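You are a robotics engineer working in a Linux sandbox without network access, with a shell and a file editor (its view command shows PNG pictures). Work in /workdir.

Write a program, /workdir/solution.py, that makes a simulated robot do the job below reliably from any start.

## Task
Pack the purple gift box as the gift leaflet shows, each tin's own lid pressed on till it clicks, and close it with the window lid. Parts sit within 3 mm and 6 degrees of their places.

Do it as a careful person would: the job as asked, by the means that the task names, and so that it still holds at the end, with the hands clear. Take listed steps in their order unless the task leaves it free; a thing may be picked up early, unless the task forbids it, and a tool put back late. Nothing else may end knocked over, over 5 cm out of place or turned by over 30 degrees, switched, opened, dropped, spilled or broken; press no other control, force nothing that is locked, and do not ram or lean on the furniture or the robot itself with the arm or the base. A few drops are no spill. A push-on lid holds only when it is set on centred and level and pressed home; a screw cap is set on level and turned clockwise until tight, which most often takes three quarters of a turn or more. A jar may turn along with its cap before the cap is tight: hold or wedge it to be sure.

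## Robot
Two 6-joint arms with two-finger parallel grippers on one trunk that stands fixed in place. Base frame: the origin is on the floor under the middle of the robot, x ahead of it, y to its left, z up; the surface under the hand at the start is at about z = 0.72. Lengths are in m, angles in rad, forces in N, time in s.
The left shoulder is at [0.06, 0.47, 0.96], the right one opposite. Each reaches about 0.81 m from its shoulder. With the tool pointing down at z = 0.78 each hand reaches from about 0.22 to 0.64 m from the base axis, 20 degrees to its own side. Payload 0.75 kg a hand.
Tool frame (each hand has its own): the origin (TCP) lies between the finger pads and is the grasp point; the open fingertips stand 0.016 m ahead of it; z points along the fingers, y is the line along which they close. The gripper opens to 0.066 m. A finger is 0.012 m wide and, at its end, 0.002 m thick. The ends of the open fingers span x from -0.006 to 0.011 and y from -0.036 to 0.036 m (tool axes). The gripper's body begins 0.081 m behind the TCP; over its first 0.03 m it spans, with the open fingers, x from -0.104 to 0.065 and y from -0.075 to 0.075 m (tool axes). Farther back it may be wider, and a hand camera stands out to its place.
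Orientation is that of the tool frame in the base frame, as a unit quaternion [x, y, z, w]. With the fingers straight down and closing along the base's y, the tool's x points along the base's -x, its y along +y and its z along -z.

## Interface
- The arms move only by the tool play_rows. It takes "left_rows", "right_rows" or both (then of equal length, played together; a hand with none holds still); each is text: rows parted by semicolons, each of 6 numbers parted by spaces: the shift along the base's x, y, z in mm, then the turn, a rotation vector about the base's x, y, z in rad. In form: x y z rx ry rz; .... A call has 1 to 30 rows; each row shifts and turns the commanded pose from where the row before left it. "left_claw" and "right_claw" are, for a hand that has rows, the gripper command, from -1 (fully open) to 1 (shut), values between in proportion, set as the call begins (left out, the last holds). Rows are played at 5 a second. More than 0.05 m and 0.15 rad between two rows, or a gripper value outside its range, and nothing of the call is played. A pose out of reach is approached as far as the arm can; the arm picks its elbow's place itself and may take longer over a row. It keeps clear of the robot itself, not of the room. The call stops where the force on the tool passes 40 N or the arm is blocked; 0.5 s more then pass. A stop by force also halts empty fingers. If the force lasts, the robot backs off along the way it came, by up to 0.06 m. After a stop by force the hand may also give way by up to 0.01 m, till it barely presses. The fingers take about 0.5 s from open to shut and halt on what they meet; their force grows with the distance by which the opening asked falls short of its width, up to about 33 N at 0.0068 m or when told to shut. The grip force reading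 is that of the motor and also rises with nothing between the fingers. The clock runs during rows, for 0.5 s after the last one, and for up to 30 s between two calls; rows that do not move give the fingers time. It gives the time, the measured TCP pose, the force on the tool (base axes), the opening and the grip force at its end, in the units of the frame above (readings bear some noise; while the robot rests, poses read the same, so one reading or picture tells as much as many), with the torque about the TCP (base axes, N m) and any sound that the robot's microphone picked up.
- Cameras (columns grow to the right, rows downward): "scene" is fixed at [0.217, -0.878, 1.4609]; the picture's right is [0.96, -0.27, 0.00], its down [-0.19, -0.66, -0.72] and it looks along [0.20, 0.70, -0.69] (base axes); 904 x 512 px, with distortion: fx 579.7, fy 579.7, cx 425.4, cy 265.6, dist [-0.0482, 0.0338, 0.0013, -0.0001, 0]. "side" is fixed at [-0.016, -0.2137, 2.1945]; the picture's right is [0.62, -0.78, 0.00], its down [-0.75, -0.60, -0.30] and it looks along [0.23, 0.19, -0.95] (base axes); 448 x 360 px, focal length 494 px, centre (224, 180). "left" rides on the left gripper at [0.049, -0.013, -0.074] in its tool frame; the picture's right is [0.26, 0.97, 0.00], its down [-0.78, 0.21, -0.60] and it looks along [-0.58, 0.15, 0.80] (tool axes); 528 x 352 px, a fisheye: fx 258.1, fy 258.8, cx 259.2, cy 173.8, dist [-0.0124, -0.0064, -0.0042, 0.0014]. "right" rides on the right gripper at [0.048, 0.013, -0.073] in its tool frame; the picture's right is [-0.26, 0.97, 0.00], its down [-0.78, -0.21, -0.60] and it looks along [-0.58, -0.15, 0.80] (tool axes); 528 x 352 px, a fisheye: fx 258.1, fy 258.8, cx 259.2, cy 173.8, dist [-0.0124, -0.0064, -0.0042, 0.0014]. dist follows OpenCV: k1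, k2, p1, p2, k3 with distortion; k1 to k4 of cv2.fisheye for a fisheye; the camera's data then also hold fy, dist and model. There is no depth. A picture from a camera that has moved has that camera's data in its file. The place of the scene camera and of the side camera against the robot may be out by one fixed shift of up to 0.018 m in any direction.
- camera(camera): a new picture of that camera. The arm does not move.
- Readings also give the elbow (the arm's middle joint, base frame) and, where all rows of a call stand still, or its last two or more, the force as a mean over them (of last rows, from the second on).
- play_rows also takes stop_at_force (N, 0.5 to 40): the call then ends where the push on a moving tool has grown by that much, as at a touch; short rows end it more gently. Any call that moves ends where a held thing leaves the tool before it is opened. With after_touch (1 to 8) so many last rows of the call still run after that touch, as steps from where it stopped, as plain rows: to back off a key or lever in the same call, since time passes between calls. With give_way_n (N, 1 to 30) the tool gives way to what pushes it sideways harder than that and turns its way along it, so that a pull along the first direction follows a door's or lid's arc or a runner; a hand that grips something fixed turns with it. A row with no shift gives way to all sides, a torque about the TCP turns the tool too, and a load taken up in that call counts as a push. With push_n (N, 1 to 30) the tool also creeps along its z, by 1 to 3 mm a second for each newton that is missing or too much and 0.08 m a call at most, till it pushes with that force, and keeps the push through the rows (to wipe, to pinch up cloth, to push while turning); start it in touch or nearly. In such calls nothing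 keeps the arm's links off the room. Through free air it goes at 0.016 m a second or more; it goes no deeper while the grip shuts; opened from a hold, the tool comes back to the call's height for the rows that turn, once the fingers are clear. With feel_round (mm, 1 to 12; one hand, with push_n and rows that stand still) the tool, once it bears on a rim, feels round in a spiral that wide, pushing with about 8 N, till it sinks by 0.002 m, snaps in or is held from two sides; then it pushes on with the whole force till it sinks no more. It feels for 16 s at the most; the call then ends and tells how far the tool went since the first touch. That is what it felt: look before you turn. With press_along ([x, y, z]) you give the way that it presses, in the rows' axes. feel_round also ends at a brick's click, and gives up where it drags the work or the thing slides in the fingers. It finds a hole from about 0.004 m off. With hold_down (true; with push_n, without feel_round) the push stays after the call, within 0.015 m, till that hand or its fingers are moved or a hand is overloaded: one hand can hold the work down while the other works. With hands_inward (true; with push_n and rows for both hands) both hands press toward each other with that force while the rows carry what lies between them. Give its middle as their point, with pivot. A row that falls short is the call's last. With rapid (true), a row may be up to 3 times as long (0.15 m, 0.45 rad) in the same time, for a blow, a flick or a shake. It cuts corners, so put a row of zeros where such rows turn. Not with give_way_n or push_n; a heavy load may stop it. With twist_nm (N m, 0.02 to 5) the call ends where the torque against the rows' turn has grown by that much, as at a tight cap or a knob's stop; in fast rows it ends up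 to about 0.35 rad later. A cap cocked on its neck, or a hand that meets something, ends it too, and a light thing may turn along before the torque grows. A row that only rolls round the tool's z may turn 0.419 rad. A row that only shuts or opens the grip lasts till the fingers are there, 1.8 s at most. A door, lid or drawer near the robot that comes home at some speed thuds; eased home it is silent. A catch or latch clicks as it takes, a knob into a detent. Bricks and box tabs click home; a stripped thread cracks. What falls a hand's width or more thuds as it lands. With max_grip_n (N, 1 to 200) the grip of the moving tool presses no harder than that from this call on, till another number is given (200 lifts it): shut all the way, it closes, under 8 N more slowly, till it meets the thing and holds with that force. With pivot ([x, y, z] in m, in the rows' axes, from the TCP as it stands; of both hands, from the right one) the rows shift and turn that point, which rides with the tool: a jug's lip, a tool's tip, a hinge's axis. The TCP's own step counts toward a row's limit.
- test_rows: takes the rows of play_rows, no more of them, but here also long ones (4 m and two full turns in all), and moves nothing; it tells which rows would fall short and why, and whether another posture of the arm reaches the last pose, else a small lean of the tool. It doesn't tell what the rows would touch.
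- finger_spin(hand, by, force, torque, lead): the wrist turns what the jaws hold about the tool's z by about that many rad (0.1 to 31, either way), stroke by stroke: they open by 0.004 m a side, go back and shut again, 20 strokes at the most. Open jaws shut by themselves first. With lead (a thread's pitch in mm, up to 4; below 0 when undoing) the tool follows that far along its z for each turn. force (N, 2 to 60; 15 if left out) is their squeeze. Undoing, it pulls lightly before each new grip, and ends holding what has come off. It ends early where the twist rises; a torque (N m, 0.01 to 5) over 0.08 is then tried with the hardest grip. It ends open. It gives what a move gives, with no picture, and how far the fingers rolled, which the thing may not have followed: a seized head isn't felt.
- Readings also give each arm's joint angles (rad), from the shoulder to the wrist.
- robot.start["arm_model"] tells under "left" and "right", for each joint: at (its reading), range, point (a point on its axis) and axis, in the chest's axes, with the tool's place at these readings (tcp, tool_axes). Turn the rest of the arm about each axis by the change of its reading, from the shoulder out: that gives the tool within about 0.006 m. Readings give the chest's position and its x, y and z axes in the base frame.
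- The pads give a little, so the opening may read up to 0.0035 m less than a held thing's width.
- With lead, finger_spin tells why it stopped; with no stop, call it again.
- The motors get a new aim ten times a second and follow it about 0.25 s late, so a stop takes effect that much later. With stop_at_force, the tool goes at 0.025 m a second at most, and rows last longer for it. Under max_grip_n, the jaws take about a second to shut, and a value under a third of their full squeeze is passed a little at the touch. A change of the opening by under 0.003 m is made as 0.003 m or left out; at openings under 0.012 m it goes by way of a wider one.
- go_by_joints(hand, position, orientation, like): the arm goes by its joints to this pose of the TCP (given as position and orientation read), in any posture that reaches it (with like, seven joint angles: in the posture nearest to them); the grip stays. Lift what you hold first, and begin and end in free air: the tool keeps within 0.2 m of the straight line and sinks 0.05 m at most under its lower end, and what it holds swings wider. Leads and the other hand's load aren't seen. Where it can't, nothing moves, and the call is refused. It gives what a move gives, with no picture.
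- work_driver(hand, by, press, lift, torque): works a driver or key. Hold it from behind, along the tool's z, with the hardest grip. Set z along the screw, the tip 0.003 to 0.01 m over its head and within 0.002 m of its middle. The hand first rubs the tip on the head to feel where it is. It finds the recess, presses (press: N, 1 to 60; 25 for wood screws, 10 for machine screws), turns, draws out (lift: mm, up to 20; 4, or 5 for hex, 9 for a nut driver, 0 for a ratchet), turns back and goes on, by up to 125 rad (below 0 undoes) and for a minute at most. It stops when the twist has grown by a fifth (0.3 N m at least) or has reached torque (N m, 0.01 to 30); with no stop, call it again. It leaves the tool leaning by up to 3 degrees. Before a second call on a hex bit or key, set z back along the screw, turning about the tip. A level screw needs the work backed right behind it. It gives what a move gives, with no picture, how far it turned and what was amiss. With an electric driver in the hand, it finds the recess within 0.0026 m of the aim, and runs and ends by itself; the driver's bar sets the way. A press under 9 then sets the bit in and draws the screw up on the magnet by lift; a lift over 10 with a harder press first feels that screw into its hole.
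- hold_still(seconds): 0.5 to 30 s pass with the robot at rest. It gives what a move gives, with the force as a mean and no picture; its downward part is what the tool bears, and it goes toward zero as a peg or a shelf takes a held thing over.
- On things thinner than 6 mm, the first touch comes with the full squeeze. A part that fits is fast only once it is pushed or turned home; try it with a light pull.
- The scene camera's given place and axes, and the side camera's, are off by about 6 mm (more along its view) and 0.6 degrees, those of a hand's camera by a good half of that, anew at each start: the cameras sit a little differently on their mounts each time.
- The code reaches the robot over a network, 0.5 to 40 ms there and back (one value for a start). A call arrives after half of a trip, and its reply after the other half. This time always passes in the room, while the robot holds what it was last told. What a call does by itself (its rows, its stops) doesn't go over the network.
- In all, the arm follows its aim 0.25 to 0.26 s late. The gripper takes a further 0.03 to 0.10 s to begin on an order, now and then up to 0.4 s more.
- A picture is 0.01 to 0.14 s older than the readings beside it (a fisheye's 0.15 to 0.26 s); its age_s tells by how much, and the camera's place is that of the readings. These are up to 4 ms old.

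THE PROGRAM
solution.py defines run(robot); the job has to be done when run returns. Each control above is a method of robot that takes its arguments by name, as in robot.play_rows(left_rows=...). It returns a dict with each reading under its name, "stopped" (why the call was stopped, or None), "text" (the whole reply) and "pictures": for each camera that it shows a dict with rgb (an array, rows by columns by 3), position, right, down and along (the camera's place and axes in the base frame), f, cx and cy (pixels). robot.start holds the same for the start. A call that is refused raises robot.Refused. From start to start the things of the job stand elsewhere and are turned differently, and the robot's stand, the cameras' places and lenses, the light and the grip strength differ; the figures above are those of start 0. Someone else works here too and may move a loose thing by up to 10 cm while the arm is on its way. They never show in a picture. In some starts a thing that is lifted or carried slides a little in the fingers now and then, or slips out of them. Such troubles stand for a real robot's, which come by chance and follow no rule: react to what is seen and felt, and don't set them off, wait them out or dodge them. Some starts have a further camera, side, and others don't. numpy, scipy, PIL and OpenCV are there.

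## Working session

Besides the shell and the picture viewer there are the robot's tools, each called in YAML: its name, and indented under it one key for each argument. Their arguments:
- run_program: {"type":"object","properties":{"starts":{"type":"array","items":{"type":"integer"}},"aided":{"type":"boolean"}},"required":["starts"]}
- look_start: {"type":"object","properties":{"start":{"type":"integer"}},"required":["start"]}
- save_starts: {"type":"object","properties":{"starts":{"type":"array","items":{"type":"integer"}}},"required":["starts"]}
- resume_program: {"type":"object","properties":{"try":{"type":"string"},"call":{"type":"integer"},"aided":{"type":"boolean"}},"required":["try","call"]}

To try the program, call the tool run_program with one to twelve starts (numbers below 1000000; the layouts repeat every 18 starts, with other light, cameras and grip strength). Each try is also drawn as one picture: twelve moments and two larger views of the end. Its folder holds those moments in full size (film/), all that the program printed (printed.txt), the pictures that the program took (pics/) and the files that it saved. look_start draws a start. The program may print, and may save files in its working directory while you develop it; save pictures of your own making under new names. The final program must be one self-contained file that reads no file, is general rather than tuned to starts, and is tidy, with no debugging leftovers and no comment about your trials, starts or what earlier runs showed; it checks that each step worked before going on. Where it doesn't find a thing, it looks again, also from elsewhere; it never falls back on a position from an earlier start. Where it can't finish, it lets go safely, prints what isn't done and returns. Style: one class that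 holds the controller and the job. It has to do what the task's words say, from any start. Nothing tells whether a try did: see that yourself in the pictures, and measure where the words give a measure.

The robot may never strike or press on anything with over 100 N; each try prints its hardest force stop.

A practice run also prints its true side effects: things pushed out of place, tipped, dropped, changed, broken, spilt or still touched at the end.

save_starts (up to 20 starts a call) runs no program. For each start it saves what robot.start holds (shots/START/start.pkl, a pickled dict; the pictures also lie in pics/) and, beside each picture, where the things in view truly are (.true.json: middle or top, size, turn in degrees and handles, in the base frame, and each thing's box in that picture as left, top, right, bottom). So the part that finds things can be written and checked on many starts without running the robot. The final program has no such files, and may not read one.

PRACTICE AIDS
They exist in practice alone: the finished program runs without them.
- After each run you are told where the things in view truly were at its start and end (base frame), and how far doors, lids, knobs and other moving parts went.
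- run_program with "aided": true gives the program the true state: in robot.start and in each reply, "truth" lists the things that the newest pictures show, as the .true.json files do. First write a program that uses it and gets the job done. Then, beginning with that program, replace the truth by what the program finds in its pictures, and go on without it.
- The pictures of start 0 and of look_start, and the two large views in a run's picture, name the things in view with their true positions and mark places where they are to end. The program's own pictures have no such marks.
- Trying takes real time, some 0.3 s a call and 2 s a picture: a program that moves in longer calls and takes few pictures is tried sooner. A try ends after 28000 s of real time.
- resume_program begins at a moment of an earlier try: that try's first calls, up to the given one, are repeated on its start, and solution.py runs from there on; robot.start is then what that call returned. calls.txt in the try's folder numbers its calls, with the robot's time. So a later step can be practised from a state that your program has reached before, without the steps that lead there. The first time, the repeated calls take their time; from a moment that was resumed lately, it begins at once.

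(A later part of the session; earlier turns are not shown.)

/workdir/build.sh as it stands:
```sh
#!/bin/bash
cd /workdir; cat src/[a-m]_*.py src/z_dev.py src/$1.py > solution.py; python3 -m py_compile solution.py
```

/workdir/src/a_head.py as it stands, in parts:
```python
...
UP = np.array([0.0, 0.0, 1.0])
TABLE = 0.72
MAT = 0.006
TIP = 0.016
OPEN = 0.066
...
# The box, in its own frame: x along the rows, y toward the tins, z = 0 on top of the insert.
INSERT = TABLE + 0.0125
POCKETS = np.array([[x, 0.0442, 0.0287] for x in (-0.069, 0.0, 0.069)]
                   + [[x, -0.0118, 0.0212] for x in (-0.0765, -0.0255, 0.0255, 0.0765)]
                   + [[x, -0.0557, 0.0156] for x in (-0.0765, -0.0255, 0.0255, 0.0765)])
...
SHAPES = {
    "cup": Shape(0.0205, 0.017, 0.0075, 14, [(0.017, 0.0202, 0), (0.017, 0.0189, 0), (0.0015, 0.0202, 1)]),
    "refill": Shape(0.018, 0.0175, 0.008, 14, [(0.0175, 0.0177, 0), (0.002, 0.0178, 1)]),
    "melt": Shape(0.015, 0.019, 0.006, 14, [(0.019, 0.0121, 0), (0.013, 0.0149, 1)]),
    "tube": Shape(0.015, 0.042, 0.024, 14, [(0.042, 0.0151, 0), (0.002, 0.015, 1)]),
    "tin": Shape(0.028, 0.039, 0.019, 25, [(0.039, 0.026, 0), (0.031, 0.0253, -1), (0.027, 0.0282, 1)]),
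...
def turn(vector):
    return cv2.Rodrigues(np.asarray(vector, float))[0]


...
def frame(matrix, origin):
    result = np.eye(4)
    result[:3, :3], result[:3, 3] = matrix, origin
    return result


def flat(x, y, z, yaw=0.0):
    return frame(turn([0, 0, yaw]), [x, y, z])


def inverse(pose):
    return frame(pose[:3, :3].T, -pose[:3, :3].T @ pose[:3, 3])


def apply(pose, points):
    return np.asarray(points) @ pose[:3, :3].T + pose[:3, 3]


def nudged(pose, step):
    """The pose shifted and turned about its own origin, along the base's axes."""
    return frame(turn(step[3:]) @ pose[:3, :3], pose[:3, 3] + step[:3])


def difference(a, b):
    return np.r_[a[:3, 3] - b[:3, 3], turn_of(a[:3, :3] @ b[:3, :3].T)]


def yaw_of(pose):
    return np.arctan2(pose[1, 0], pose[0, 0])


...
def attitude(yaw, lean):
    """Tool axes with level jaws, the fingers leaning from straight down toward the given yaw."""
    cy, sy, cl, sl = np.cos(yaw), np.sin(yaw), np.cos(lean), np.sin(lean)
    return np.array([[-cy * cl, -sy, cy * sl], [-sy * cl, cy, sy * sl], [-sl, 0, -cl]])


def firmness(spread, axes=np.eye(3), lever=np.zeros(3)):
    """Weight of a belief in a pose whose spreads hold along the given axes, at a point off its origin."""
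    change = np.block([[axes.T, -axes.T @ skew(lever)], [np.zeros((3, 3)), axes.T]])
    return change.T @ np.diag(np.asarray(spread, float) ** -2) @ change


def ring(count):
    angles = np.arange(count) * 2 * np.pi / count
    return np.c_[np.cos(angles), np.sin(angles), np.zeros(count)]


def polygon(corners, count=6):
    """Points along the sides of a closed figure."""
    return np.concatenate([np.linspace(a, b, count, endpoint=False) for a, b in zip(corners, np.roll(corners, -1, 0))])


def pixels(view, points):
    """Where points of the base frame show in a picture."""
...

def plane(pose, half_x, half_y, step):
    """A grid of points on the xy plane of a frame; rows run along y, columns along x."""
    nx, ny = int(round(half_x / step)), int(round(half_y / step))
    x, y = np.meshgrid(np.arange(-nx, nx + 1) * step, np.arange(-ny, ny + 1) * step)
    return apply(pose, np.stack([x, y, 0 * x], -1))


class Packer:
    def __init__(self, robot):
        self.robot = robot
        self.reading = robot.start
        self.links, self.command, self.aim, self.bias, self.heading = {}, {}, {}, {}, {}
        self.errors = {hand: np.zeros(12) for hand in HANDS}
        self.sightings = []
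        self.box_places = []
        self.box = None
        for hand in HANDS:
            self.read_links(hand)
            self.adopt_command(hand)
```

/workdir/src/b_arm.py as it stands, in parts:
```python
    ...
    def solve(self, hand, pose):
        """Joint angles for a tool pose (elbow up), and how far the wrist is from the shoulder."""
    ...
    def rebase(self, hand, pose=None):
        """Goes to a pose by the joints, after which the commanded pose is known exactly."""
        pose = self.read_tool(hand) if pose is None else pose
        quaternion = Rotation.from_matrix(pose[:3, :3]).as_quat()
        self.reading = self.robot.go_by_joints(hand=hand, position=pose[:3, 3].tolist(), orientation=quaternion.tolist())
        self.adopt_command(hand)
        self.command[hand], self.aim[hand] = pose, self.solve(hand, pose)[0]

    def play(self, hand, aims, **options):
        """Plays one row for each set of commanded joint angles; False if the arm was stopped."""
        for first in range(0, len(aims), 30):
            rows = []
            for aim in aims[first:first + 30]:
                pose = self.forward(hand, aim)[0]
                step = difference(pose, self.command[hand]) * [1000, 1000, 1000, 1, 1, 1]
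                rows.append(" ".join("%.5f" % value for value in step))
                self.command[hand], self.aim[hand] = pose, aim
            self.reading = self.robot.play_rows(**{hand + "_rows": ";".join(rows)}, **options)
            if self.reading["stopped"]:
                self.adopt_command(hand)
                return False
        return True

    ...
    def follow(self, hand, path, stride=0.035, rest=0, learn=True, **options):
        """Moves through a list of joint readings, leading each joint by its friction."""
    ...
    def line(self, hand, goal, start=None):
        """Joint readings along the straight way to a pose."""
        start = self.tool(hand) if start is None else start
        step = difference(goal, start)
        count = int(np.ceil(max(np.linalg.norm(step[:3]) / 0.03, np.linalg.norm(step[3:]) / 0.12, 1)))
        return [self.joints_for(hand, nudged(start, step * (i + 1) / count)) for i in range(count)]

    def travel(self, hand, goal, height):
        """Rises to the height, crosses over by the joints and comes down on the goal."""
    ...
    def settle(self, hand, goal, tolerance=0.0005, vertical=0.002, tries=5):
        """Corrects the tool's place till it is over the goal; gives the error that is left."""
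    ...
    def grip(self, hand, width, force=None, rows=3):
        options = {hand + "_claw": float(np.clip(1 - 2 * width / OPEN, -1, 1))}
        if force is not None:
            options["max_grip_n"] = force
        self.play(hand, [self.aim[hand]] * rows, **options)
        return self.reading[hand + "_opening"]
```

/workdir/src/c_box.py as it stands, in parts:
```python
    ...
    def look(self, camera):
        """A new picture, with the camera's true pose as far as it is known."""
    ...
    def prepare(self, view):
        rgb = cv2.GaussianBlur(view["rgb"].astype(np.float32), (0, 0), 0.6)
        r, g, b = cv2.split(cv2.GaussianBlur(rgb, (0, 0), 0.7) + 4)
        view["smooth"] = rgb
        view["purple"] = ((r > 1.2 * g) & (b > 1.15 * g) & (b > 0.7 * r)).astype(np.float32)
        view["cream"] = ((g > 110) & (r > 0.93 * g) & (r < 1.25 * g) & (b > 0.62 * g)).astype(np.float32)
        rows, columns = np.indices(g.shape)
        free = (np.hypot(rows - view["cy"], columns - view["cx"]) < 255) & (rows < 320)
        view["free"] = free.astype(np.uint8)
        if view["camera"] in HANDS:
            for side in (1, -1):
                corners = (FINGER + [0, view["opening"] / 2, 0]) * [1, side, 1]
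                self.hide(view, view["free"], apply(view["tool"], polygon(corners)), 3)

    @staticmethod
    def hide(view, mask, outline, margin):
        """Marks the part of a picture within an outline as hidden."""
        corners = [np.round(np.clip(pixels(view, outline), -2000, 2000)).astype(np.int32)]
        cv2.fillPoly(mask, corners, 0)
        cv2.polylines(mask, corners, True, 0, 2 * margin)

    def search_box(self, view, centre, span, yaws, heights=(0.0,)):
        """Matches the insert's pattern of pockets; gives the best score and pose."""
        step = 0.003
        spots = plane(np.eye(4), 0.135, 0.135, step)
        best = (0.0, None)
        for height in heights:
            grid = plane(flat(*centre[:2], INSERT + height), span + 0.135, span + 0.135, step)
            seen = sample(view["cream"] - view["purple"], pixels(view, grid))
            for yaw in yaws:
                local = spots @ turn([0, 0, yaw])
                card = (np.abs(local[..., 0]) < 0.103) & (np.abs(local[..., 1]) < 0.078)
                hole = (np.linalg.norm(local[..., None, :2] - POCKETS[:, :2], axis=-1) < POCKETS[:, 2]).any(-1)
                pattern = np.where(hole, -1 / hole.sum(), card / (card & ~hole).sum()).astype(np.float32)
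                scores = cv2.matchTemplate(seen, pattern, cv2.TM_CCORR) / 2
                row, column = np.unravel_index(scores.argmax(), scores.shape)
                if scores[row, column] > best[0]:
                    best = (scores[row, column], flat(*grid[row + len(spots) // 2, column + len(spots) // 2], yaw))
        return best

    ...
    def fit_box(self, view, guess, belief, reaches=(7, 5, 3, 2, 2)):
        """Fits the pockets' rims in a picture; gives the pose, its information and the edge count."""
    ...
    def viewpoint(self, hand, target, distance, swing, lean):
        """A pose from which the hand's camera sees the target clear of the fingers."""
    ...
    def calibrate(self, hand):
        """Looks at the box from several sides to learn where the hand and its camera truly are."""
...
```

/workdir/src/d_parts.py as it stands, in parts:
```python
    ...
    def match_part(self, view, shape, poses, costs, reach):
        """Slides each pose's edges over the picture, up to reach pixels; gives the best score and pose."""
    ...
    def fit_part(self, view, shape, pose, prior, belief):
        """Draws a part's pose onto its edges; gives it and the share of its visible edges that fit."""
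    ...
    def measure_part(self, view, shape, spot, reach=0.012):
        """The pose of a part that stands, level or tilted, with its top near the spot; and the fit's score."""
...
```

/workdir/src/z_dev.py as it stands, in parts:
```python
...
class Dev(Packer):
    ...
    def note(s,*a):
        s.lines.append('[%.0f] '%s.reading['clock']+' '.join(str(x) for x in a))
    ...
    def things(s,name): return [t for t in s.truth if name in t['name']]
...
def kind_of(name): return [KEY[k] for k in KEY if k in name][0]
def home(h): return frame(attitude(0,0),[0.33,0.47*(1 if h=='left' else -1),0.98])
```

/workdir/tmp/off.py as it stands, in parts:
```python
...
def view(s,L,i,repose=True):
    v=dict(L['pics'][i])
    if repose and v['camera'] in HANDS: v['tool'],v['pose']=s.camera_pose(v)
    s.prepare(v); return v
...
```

```bash
cd /workdir
python3 - <<'EOF'
p='src/c_box.py'; t=open(p).read()
t=t.replace('''self.hide(view, view["free"], apply(view["tool"], polygon(corners)), 3)''','''blank(view["free"], pixels(view, apply(view["tool"], polygon(corners))))''')
a=t.index('    @staticmethod\n    def hide'); b=t.index('    def search_box')
t=t[:a]+'''    @staticmethod
    def without(view, bodies):
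        """The view with what these round parts (shape, pose) cover marked as hidden."""
        free = view["free"].copy()
        for shape, pose in bodies:
            rim = ring(24) * shape.radius
            uv = pixels(view, apply(pose, np.r_[rim, rim + shape.height * UP]))
            blank(free, cv2.convexHull(uv.astype(np.float32))[:, 0], 1)
        return dict(view, free=free)

'''+t[b:]
open(p,'w').write(t)
p='src/a_head.py'; t=open(p).read()
t=t.replace('''def plane(pose''','''def blank(mask, outline, margin=3):
    corners = [np.round(np.clip(outline, -2000, 2000)).astype(np.int32)]
    cv2.fillPoly(mask, corners, 0)
    cv2.polylines(mask, corners, True, 0, 2 * margin)


def plane(pose''')
t=t.replace("INSERT = TABLE + 0.0125\n","INSERT = TABLE + 0.0125\nFLOOR = -0.006\n")
t=t.replace("        self.box = None\n","        self.box = None\n        self.parts = []\n")
open(p,'w').write(t)
p='src/b_arm.py'; t=open(p).read()
t=t.replace('''            if self.reading["stopped"]:
''','''            if self.reading["stopped"] or "out of reach" in self.reading["text"]:
''')
open(p,'w').write(t)
EOF
cat >> src/d_parts.py <<'EOF'

    def measure_held(self, view, shape, held):
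        """A held part's pose in the tool's frame, allowing for a slip; and how well it fits."""
        tool = view["tool"]
        pinch = np.array([0, 0, TIP - 0.005])
        poses, costs = [], []
        for drop in (0.0, 0.003, 0.006, -0.003):
            for swing in (0.0, -0.08, 0.08, -0.17, 0.17, -0.3, 0.3):
                slip = frame(turn([0, swing, 0]), pinch + drop * UP) @ frame(np.eye(3), -pinch)
                poses.append(tool @ slip @ held)
                costs.append(0.15 * abs(swing) + 8 * abs(drop))
        score, pose = self.match_part(view, shape, poses, costs, 9)
        belief = firmness([0.003, 0.0007, 0.001, 0.01, 0.04, 0.01], tool[:3, :3], apply(tool, pinch) - pose[:3, 3])
        pose, share = self.fit_part(view, shape, pose, pose, belief)
        return inverse(tool) @ pose, score, share
EOF
cat > src/e_plan.py <<'EOF'
    # ---------------------------------------------------------------- choosing how to stand the hand

    @staticmethod
    def hull(width):
        """Points on the outside of the fingers, the camera and the gripper's body (tool axes)."""
        back = np.array([0, 0.004, 0.008, 0.014, 0.022, 0.034, 0.05])
        finger = [[x * (0.006 + 0.15 * b), side * (width / 2 + y * (0.002 + 0.5 * b)), TIP - b]
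                  for b in back for x in (-1, 0, 1) for y in (0, 1) for side in (-1, 1)]
        body = [[x, y, -0.079] for x in np.linspace(-0.104, 0.066, 7) for y in np.linspace(-0.075, 0.075, 6)]
        camera = [[x, y, -0.066] for x in (0.035, 0.066) for y in (-0.03, 0, 0.03)]
        return np.array(finger), np.array(body + camera)

    def obstacles(self, but=()):
        """What stands about, as upright cylinders: x, y, radius, top."""
        rows = [[*apply(part["pose"], part["shape"].height / 2 * UP)[:2], part["shape"].radius,
                 apply(part["pose"], part["shape"].height * UP)[2]]
                for part in self.parts if part["pose"] is not None and not any(part is other for other in but)]
        wall = apply(self.box, polygon(np.array([[-1, -1, 0], [1, -1, 0], [1, 1, 0], [-1, 1, 0]]) * [0.106, 0.081, 0], 36))
        return np.array(rows + [[x, y, 0.002, TABLE + 0.02] for x, y, _ in wall])

    def hindrance(self, hand, tool, width, obstacles):
        """How awkward a pose is, by reach and by what the hand comes near; above 1 it won't do."""
        slack = min(self.slack(hand, tool), self.slack(hand, nudged(tool, np.r_[0.03 * UP, 0, 0, 0])))
        if slack < 0:
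            return 2.0 - slack
        cost = 0.6 * max(0, 1 - slack / 0.03) ** 2
        for points, room in zip(self.hull(width), (0.004, 0.015)):
            points = apply(tool, points)
            beside = np.linalg.norm(points[:, None, :2] - obstacles[:, :2], axis=2) - obstacles[:, 2]
            gap = np.maximum(beside, points[:, None, 2] - obstacles[:, 3]).min()
            cost += 0.8 * max(0, 1 - gap / room) ** 2
        return cost

    @staticmethod
    def grasp_pose(shape, pose, yaw, lean):
        """The tool's pose with its fingertips on a part."""
        axes = turn(np.cross(UP, pose[:3, 2])) @ attitude(yaw, lean)
        pinch = apply(pose, (shape.tips + 0.005 + 0.003 * abs(lean)) * UP)
        return frame(axes, pinch - (TIP - 0.005) * axes[:, 2])

    def best_grasp(self, hand, shape, pose, lean, width, obstacles):
        """The least awkward way to have the fingers on a part at this lean: cost and yaw."""
        toward = pose[:2, 3] - self.links[hand]["shoulder"][:2]
        outward = np.arctan2(toward[1], toward[0])
        return min((self.hindrance(hand, self.grasp_pose(shape, pose, outward + swing, lean), width, obstacles)
                    + 0.04 * abs(swing), outward + swing) for swing in np.arange(-11, 12) * 0.25)

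    def plan_move(self, hand, part, target):
        """Cost, yaw and lean of the best grasp that takes a part to the target pose."""
        shape, obstacles = part["shape"], self.obstacles([part])
        options = []
        for lean in (0.0, 0.15, -0.15, 0.3, -0.3, 0.42):
            taking, yaw = self.best_grasp(hand, shape, part["pose"], lean, self.gape(shape), obstacles)
            leaving = self.best_grasp(hand, shape, target, lean, 2 * shape.radius + 0.005, obstacles)[0]
            options.append((max(taking, leaving) + 0.3 * min(taking, leaving) + 0.5 * abs(lean), yaw, lean))
        return min(options)

    @staticmethod
    def gape(shape):
        return min(OPEN, 2 * shape.radius + 0.014)

    def plan_release(self, hand, part, held, target):
        """Cost and pose of the held part at the target, turned about its axis as suits the hand best."""
        obstacles, options = self.obstacles([part]), []
        for spin in np.arange(32) * np.pi / 16:
            pose = target @ flat(0, 0, 0, spin)
            tool = pose @ inverse(held)
            cost = self.hindrance(hand, tool, 2 * part["shape"].radius + 0.005, obstacles)
            options.append((cost + 0.04 * abs(self.solve(hand, tool)[0][5]), pose))
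        return min(options, key=lambda option: option[0])
EOF
cat > src/x5.py <<'EOF'
def lift(T,dz): return nudged(T,np.r_[0,0,dz,0,0,0])
def tru(s,name,near):
    b=s.things('box')
    ts=s.things(name)
    if not b or not ts: return None
    B=flat(*b[0]['centre'][:2],INSERT,np.radians(b[0]['yaw']))
    t=min(ts,key=lambda t:np.linalg.norm(apply(inverse(B),t['centre'])[:2]-near[:2]))
    return ((apply(inverse(B),t['centre'])[:2]-near[:2])*1000).round(1),t['foot_top_z'],t['tilt']
def pick(s,h,part,yaw,lean):
    sh=part['shape']; s.tag='pre '+part['name']
    s.grip(h,s.gape(sh),200,1)
    for k in range(2):
        G=s.grasp_pose(sh,part['pose'],yaw,lean); s.travel(h,lift(G,sh.height-sh.tips+0.018),0.83 if k==0 else 0)
        P,sc,share=s.measure_part(s.look(h),sh,apply(part['pose'],sh.height*UP)); d=P[:3,3]-part['pose'][:3,3]
        s.note('seen',d*1000,'foot %.1f tilt %.1f sc %.2f %.2f'%((P[2,3]-TABLE)*1000,np.degrees(np.arccos(P[2,2])),sc,share))
        if sc<0.35: return None
        if P[2,2]>np.cos(0.1): P=flat(*apply(P,sh.height*UP)[:2],P[2,3])
        part['pose']=P
        if np.linalg.norm(d)<0.004: break
    G=s.grasp_pose(sh,P,yaw,lean)
    s.follow(h,s.line(h,lift(G,sh.height-sh.tips+0.004)),stride=0.01,rest=1); e0=difference(lift(G,sh.height-sh.tips+0.004),s.tool(h))
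    s.follow(h,s.line(h,G),stride=0.005,rest=1); s.note('at grasp',e0[:3]*1000,difference(G,s.tool(h))*1000,s.reading[h+'_force'])
    s.settle(h,G,0.0015,0.0015,2)
    w=s.grip(h,0,sh.grip,6); held=inverse(s.tool(h))@P; s.note('grip',w,s.reading[h+'_grasp_force'],'held',held[:3,3]*1000)
    held[1,3]=0; s.tag='gripped '+part['name']
    H,sc,share=s.measure_held(s.look(h),sh,held); s.pics[-1]['part']=s.tool(h)@H; s.note('held0',difference(H,held)*1000,'%.2f %.2f'%(sc,share))
    s.follow(h,s.line(h,lift(s.tool(h),0.03)),stride=0.015)
    return H
def place(s,h,part,held,target,rim,off):
    sh=part['shape']; cost,P=s.plan_release(h,part,held,s.box@target); rel=inverse(s.box)@P; s.tag='hover '+part['name']
    s.travel(h,lift(P@inverse(held),rim+0.012),0.83)
    v=s.look(h); H,sc,share=s.measure_held(v,sh,held); s.pics[-1]['part']=v['tool']@H
    bodies=[(p['shape'],p['pose']) for p in s.parts if p.get('done')]+[(sh,v['tool']@H)]
    B,info,n=s.fit_box(s.without(v,bodies),s.box,firmness([.003,.003,.001,.004,.004,.01]),(5,3,2,2))
    s.note('cost %.2f held'%cost,difference(H,held)*1000,'%.2f %.2f'%(sc,share),'box',n,difference(B,s.box)*1000)
    P=B@rel; P[:3,:3]=(s.box@rel)[:3,:3]; P[:2,3]+=off; G=P@inverse(H)
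    for dz in(rim+0.007,rim+0.003,rim,rim-0.003,rim-0.006,rim-0.009):
        s.follow(h,s.line(h,lift(G,dz)),stride=0.003,rest=1,learn=dz>rim+0.001)
        e=((s.tool(h)@H)[:3,3]-P[:3,3]+[*off,-rim])*1000; s.note('  dz %.0f'%((dz-rim)*1000),'err',e,'r %.1f'%np.hypot(*e[:2]),'F',s.reading[h+'_force'][2])
        if e[2]<-3.5: break
    s.tag='down '+part['name']; v=s.look(h); H2,sc,share=s.measure_held(v,sh,H); s.note('slip',difference(H2,H)*1000,'%.2f %.2f'%(sc,share))
    s.grip(h,2*sh.radius+0.005,200,4); s.follow(h,s.line(h,lift(s.tool(h),0.05)),stride=0.015,rest=2)
    s.tag='after '+part['name']; v=s.look(h); part['pose']=P; part['done']=True
    B2,info,n=s.fit_box(s.without(v,[(p['shape'],p['pose']) for p in s.parts if p.get('done')]),B,firmness([.003,.003,.001,.004,.004,.01]),(5,3,2,2))
    s.note('RESULT',part['name'],tru(s,part['name'],target[:3,3]),'box moved',n,difference(B2,B)[[0,1,5]]*1000); s.box=flat(*B2[:2,3],INSERT,yaw_of(B2))
def job(s):
    T0=list(s.truth)
    b=s.things('box')[0]; s.box=B0=flat(*b['centre'][:2],INSERT,np.radians(b['yaw']))
    s.rebase('left',home('left')); s.rebase('right')
    h='left' if b['centre'][1]>0.03 else 'right'
    if h=='left': s.travel('right',home('right'),0.9)
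    s.tag='calib'; s.calibrate(h); s.note('errors',s.errors[h]*1000)
    sh0=s.links[h]['shoulder']; a=np.arctan2(*(s.box[:3,3]-sh0)[1::-1])-np.arctan2(*(B0[:3,3]-sh0)[1::-1]); M=flat(*sh0,a)@flat(*-sh0)
    for t in T0:
        if 'box' not in t['name']: s.parts.append(dict(name=t['name'],shape=SHAPES[kind_of(t['name'])],pose=flat(*apply(M,t['centre'])[:2],TABLE+MAT)))
    get=lambda n:[p for p in s.parts if n in p['name']]
    if h=='right': todo=[(get(n)[0],i,-FLOOR,0) for n,i in(('pink',7),('green',8),('orange',9),('blue',10),('gold',0),('black',1),('silver',2))]
    else: todo=[(p,3+i,-FLOOR,0) for i,p in enumerate(get('cup'))]+[(p,3+i,0.0155,0.0015) for i,p in enumerate(get('refill'))]
    for k,(p,i,rim,up) in enumerate(todo):
        target=flat(*POCKETS[i,:2],FLOOR+up); cost,yaw,lean=s.plan_move(h,p,s.box@target); s.note('=====',p['name'],'cost %.2f lean %.2f'%(cost,lean))
        if cost>1.5: continue
        held=pick(s,h,p,yaw,lean)
        if held is not None: place(s,h,p,held,target,rim,np.zeros(2))
    s.travel(h,s.viewpoint(h,s.box[:3,3],0.2,0,0.1),0.85); s.tag='end'; s.look(h)
    s.travel(h,home(h),0.9)
EOF
./build.sh x5
```

```text
(no output)
```

run_program:
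  starts: [0,5]
  aided: true

```text
start 0: the program ran to its end; ended at 219 s after 153 calls; force stops 0; side effects: none; picture: runs/012_start0/film.png
truly, at the start (base frame, m): purple gift box middle [0.42, -0.05, 0.73], turned -90.0 degrees; gold gift candle middle [0.443, -0.395, 0.745], turned -90.0 degrees; black gift candle middle [0.319, -0.49, 0.739], turned -24.0 degrees; silver gift candle middle [0.548, -0.405, 0.745], turned 174.0 degrees; red tea light cup middle [0.244, 0.38, 0.734], turned 129.0 degrees; tea light refill middle [0.386, 0.367, 0.74], turned -26.0 degrees; red tea light cup middle [0.272, 0.281, 0.734], turned 0.0 degrees; tea light refill middle [0.359, 0.261, 0.74], turned 125.0 degrees; red tea light cup middle [0.316, 0.335, 0.734], turned -179.0 degrees; tea light refill middle [0.369, 0.161, 0.74], turned 92.0 degrees; red tea light cup middle [0.283, 0.139, 0.734], turned -111.0 degrees; tea light refill middle [0.369, 0.098, 0.737], turned 106.0 degrees; pink wax melt middle [0.441, -0.225, 0.735], turned 0.0 degrees; green wax melt middle [0.35, -0.199, 0.735], turned -180.0 degrees; orange wax melt middle [0.611, -0.232, 0.73], turned 97.0 degrees; blue match tube middle [0.271, -0.274, 0.747], turned -26.0 degrees
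truly, at the end (base frame, m): purple gift box middle [0.417, -0.05, 0.73], turned -90.0 degrees; gold gift candle middle [0.462, 0.018, 0.744], turned 11.0 degrees; black gift candle middle [0.462, -0.05, 0.744], turned 123.0 degrees; silver gift candle middle [0.46, -0.12, 0.744], turned -152.0 degrees; red tea light cup middle [0.244, 0.38, 0.734], turned 129.0 degrees; tea light refill middle [0.386, 0.367, 0.74], turned -26.0 degrees; red tea light cup middle [0.272, 0.281, 0.734], turned 0.0 degrees; tea light refill middle [0.359, 0.261, 0.74], turned 125.0 degrees; red tea light cup middle [0.316, 0.335, 0.734], turned -179.0 degrees; tea light refill middle [0.369, 0.161, 0.74], turned 92.0 degrees; red tea light cup middle [0.283, 0.139, 0.734], turned -111.0 degrees; tea light refill middle [0.369, 0.098, 0.737], turned 106.0 degrees; pink wax melt middle [0.526, -0.256, 0.735], turned 0.0 degrees; green wax melt middle [0.361, -0.024, 0.734], turned 170.0 degrees; orange wax melt middle [0.361, -0.075, 0.734], turned 107.0 degrees; blue match tube middle [0.38, -0.113, 0.747], turned -38.0 degrees

start 5: the program ran to its end; ended at 245 s after 176 calls; force stops 0; side effects: none; picture: runs/012_start5/film.png
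truly, at the start (base frame, m): purple gift box middle [0.483, 0.055, 0.73], turned -93.0 degrees; gold gift candle middle [0.493, -0.295, 0.745], turned -90.0 degrees; black gift candle middle [0.465, -0.394, 0.739], turned -75.0 degrees; silver gift candle middle [0.61, -0.318, 0.745], turned 67.0 degrees; red tea light cup middle [0.302, 0.45, 0.734], turned 119.0 degrees; tea light refill middle [0.399, 0.489, 0.739], turned 49.0 degrees; red tea light cup middle [0.312, 0.385, 0.734], turned -2.0 degrees; tea light refill middle [0.381, 0.383, 0.74], turned -2.0 degrees; red tea light cup middle [0.31, 0.314, 0.734], turned -2.0 degrees; tea light refill middle [0.379, 0.312, 0.74], turned -2.0 degrees; red tea light cup middle [0.336, 0.237, 0.734], turned 50.0 degrees; tea light refill middle [0.404, 0.217, 0.74], turned -16.0 degrees; pink wax melt middle [0.491, -0.125, 0.735], turned 0.0 degrees; green wax melt middle [0.436, -0.098, 0.735], turned -21.0 degrees; orange wax melt middle [0.692, -0.181, 0.73], turned 30.0 degrees; blue match tube middle [0.344, -0.303, 0.747], turned -41.0 degrees
truly, at the end (base frame, m): purple gift box middle [0.485, 0.054, 0.73], turned -92.0 degrees; gold gift candle middle [0.493, -0.295, 0.745], turned -90.0 degrees; black gift candle middle [0.465, -0.394, 0.739], turned -75.0 degrees; silver gift candle middle [0.61, -0.318, 0.745], turned 67.0 degrees; red tea light cup middle [0.476, 0.131, 0.733], turned 28.0 degrees; tea light refill middle [0.476, 0.131, 0.742], turned -11.0 degrees; red tea light cup middle [0.474, 0.08, 0.733], turned -25.0 degrees; tea light refill middle [0.365, 0.441, 0.74], turned 1.0 degrees; red tea light cup middle [0.471, 0.029, 0.733], turned 53.0 degrees; tea light refill middle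 [0.471, 0.03, 0.742], turned 30.0 degrees; red tea light cup middle [0.469, -0.023, 0.733], turned 95.0 degrees; tea light refill middle [0.469, -0.023, 0.742], turned 16.0 degrees; pink wax melt middle [0.491, -0.125, 0.735], turned 0.0 degrees; green wax melt middle [0.436, -0.098, 0.735], turned -21.0 degrees; orange wax melt middle [0.692, -0.181, 0.73], turned 30.0 degrees; blue match tube middle [0.344, -0.303, 0.747], turned -41.0 degrees
```

```bash
cd /workdir; grep -a -v "pic\|calib" runs/012_start0/log.txt | cut -c1-150
```

```text
[38] errors [-0.3 -3.6 -3.7 39.3 28.1 22.4 -3.6 -1.7 -8.7 -3.7 -0.4  1.2]
[38] ===== pink wax melt cost 0.10 lean 0.15
[43] seen [11.2  9.8 -6. ] foot 0.0 tilt 0.0 sc 0.15 0.00
[43] ===== green wax melt cost 0.02 lean 0.00
[47] seen [-0.8  0.  -0.6] foot 5.4 tilt 1.8 sc 0.52 0.69
[50] at grasp [-0.6  0.1  0.8] [ 1.4 -0.7  0.8 -1.2 -0.3 -7.5] [1.3, 1.5, 3.4]
[53] grip 0.0291 11.6 held [ 1.2  1.  23.3]
[53] held0 [-0.5 -0.2  0.1  1.6  6.9 -0. ] 0.34 0.47
[58] cost 0.02 held [ 0.3 -0.1 -0.1 -0.4 16.9 -0. ] 0.35 0.43 box 174 [-0.   0.1 -0.3  1.2 -1.9 -2.3]
[59]   dz 7 err [0.4 0.1 6. ] r 0.4 F 3.6
[60]   dz 3 err [-0.  -0.1  4.5] r 0.1 F 3.4
[61]   dz 0 err [-0.6 -1.2 -1.4] r 1.3 F 3.7
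[62]   dz -3 err [ 0.1  0.8 -2.7] r 0.8 F 2.9
[64]   dz -6 err [ 0.1  0.4 -5.8] r 0.4 F 4.4
[64] slip [ 0.   0.  -0.1  1.  -2.3 -0. ] 0.45 0.62
[67] RESULT green wax melt (array([-0.5, -0.3]), [0.725, 0.744], 0) box moved 226 [-0.1 -0.4  1.5]
[67] ===== orange wax melt cost 0.17 lean 0.30
[72] seen [ 0.5 -3.  -5.4] foot 0.6 tilt 1.0 sc 0.66 0.77
[73] seen [-0.5 -0.1  0. ] foot 0.6 tilt 0.9 sc 0.65 0.76
[76] at grasp [ 0.3 -0.5 -0.5] [ 0.8 -0.3  0.8  0.8 -5.1 -1. ] [-13.7, -5.0, 3.8]
[78] grip 0.0288 11.6 held [ 6.1 -0.6 21.3]
[78] held0 [ -2.4  -0.    0.7  -0.3 -12.    0.1] 0.60 0.76
[84] cost 0.03 held [ -3.3  -0.3   3.3   0.2 -32.8  -0.3] 0.54 0.63 box 116 [ 0.   0.5  0.2  2.2 -2.4 -0.3]
[85]   dz 7 err [ 0.9 -0.4  7.2] r 1.0 F 2.8
[87]   dz 3 err [-0.1  0.1  2.9] r 0.2 F 3.8
[88]   dz 0 err [-0.3  0.2 -0.3] r 0.4 F 4.0
[89]   dz -3 err [-1.1  0.5 -3.2] r 1.2 F 3.4
[90]   dz -6 err [ 0.2  1.  -3.8] r 1.0 F 5.5
[90] slip [ 1.  -0.2 -1.   1.   8.3 -0.3] 0.55 0.71
[94] RESULT orange wax melt (array([-0.5, -0.3]), [0.725, 0.744], 0) box moved 166 [-1.7  0.1 -3.4]
[94] ===== blue match tube cost 0.00 lean 0.00
[98] seen [ 1.6  3.9 -6.6] foot -0.6 tilt 1.6 sc 0.70 0.73
[99] seen [1.3 0.2 0.5] foot -0.1 tilt 1.7 sc 0.62 0.62
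[102] at grasp [-0.2 -0.5  0.3] [-0.  -0.2 -0.2 -6.1 -3.7  3. ] [1.1, 2.8, 4.3]
[104] grip 0.0285 12.4 held [-0.1  0.2 39.9]
[104] held0 [ -3.7  -0.2  -1.2  -0.5 -91.4  -0.1] 0.60 0.75
[109] cost 0.00 held [-0.1  0.1 -0.4 -3.1 -6.3 -0.3] 0.69 0.83 box 61 [-0.3  0.   0.1  0.6 -0.3  0.9]
[110]   dz 7 err [0.8 0.8 7.7] r 1.2 F 4.0
[112]   dz 3 err [0.7 1.  3.7] r 1.2 F 2.2
[113]   dz 0 err [-0.6 -0.6 -0.1] r 0.8 F 4.8
[114]   dz -3 err [-0.8 -1.1 -2.8] r 1.3 F 3.1
[115]   dz -6 err [-0.3 -0.8 -5.6] r 0.8 F 3.4
[115] slip [ 0.4  0.3  0.  -1.8  2.4 -0.2] 0.73 0.83
[119] RESULT blue match tube (array([-13.5,  18.7]), [0.726, 0.768], 89) box moved 88 [ 0.3 -0.1 -1.1]
[119] ===== gold gift candle cost 0.25 lean 0.42
[125] seen [-1.9 -2.4  0.8] foot 6.8 tilt 0.8 sc 0.72 0.89
[128] at grasp [0.7 0.1 1. ] [-1.5  0.  -0.7  3.1  0.1  2. ] [-6.5, -2.2, 5.0]
[132] grip 0.0546 22.5 held [ 9.   1.9 33. ]
[132] held0 [ -2.4  -0.4   0.6   4.7 -20.2  -2.1] 0.75 0.74
[138] cost 0.01 held [ 1.9  0.6 -1.1 -2.6 11.   1.2] 0.73 0.96 box 57 [ 0.3  0.5 -1.1 -1.3 -0.4  6. ]
[139]   dz 7 err [0.6 2.3 8.6] r 2.4 F 1.8
[141]   dz 3 err [-0.7 -0.4  2.7] r 0.8 F 2.4
[142]   dz 0 err [-0.1 -0.7 -0.8] r 0.8 F 2.3
[143]   dz -3 err [ 0.5 -0.7 -2.7] r 0.8 F 3.6
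[144]   dz -6 err [ 0.7 -0.5 -2.7] r 0.8 F 8.0
[145]   dz -9 err [ 0.6 -0.6 -2.9] r 0.9 F 9.1
[145] slip [  2.5   0.5   0.2  -0.3 -29.    0.3] 0.69 0.69
[149] RESULT gold gift candle (array([1. , 0.8]), [0.725, 0.764], 0) box moved 37 [ 0.3  0.2 -0.7]
[149] ===== black gift candle cost 0.15 lean 0.15
[159] seen [-3.2 -1.8 -5.9] foot 0.1 tilt 0.8 sc 0.69 0.85
[160] seen [0.5 0.4 0.9] foot 1.1 tilt 0.9 sc 0.74 0.86
[164] at grasp [-1.  -0.2 -0.3] [ 0.1 -0.1  0.6 -4.3  0.9 -6.9] [2.6, 0.9, 4.7]
[166] grip 0.0546 22.7 held [ 3.4  0.2 34.5]
[166] held0 [ 0.1  0.1  0.1 -3.1  1.9  0.5] 0.71 0.69
[176] cost 0.00 held [ 1.   0.3  1.2  1.6  5.6 -0.3] 0.75 0.63 box 117 [-0.8 -0.1 -0.1 -0.3 -1.1 -4.7]
[177]   dz 7 err [-0.3 -0.   6.6] r 0.3 F 2.8
[179]   dz 3 err [2.3 2.2 3.8] r 3.2 F 2.2
[180]   dz 0 err [-2.8 -1.  -0.2] r 3.0 F 2.6
[182]   dz -3 err [-0.2 -0.4 -3.5] r 0.5 F 2.0
[182] slip [-0.3 -0.2  0.6  1.4  0.5 -0.2] 0.71 0.68
[185] RESULT black gift candle (array([ 0. , -0.2]), [0.725, 0.764], 0) box moved 129 [-0.9 -0.8 -0.7]
[185] ===== silver gift candle cost 0.00 lean 0.00
[190] seen [-1.  -3.3  0.9] foot 6.9 tilt 2.1 sc 0.52 0.94
[193] at grasp [0.9 0.1 0.4] [-0.6  0.7 -0.6  4.4 -5.9  4.3] [-11.3, -2.0, 3.5]
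[196] grip 0.0546 22.4 held [ 3.1  0.7 35.5]
[196] held0 [ -1.3  -0.1  -0.4   8.5 -24.9   0.3] 0.53 0.75
[201] cost 0.00 held [ 0.2  0.2 -0.6  4.1 11.3  0. ] 0.52 0.79 box 77 [-0.2 -0.2 -1.4  0.7 -0.1 -1.4]
[203]   dz 7 err [ 2.  -0.4  8.5] r 2.1 F 2.3
[204]   dz 3 err [-1.  -0.   0.7] r 1.0 F 0.7
[206]   dz 0 err [ 1.8 -0.1  2.3] r 1.8 F 2.0
[207]   dz -3 err [ 0.2 -0.5 -0.7] r 0.6 F 4.2
[208]   dz -6 err [ 0.7 -0.1 -1.2] r 0.7 F 7.0
[209]   dz -9 err [ 0.7 -0.6 -5.1] r 0.9 F 6.2
[209] slip [ 0.3 -0.  -0.1  6.5  2.1 -0.1] 0.48 0.78
[212] RESULT silver gift candle (array([ 1. , -1.2]), [0.725, 0.764], 0) box moved 119 [ 0.6  0.4 -1.5]
```

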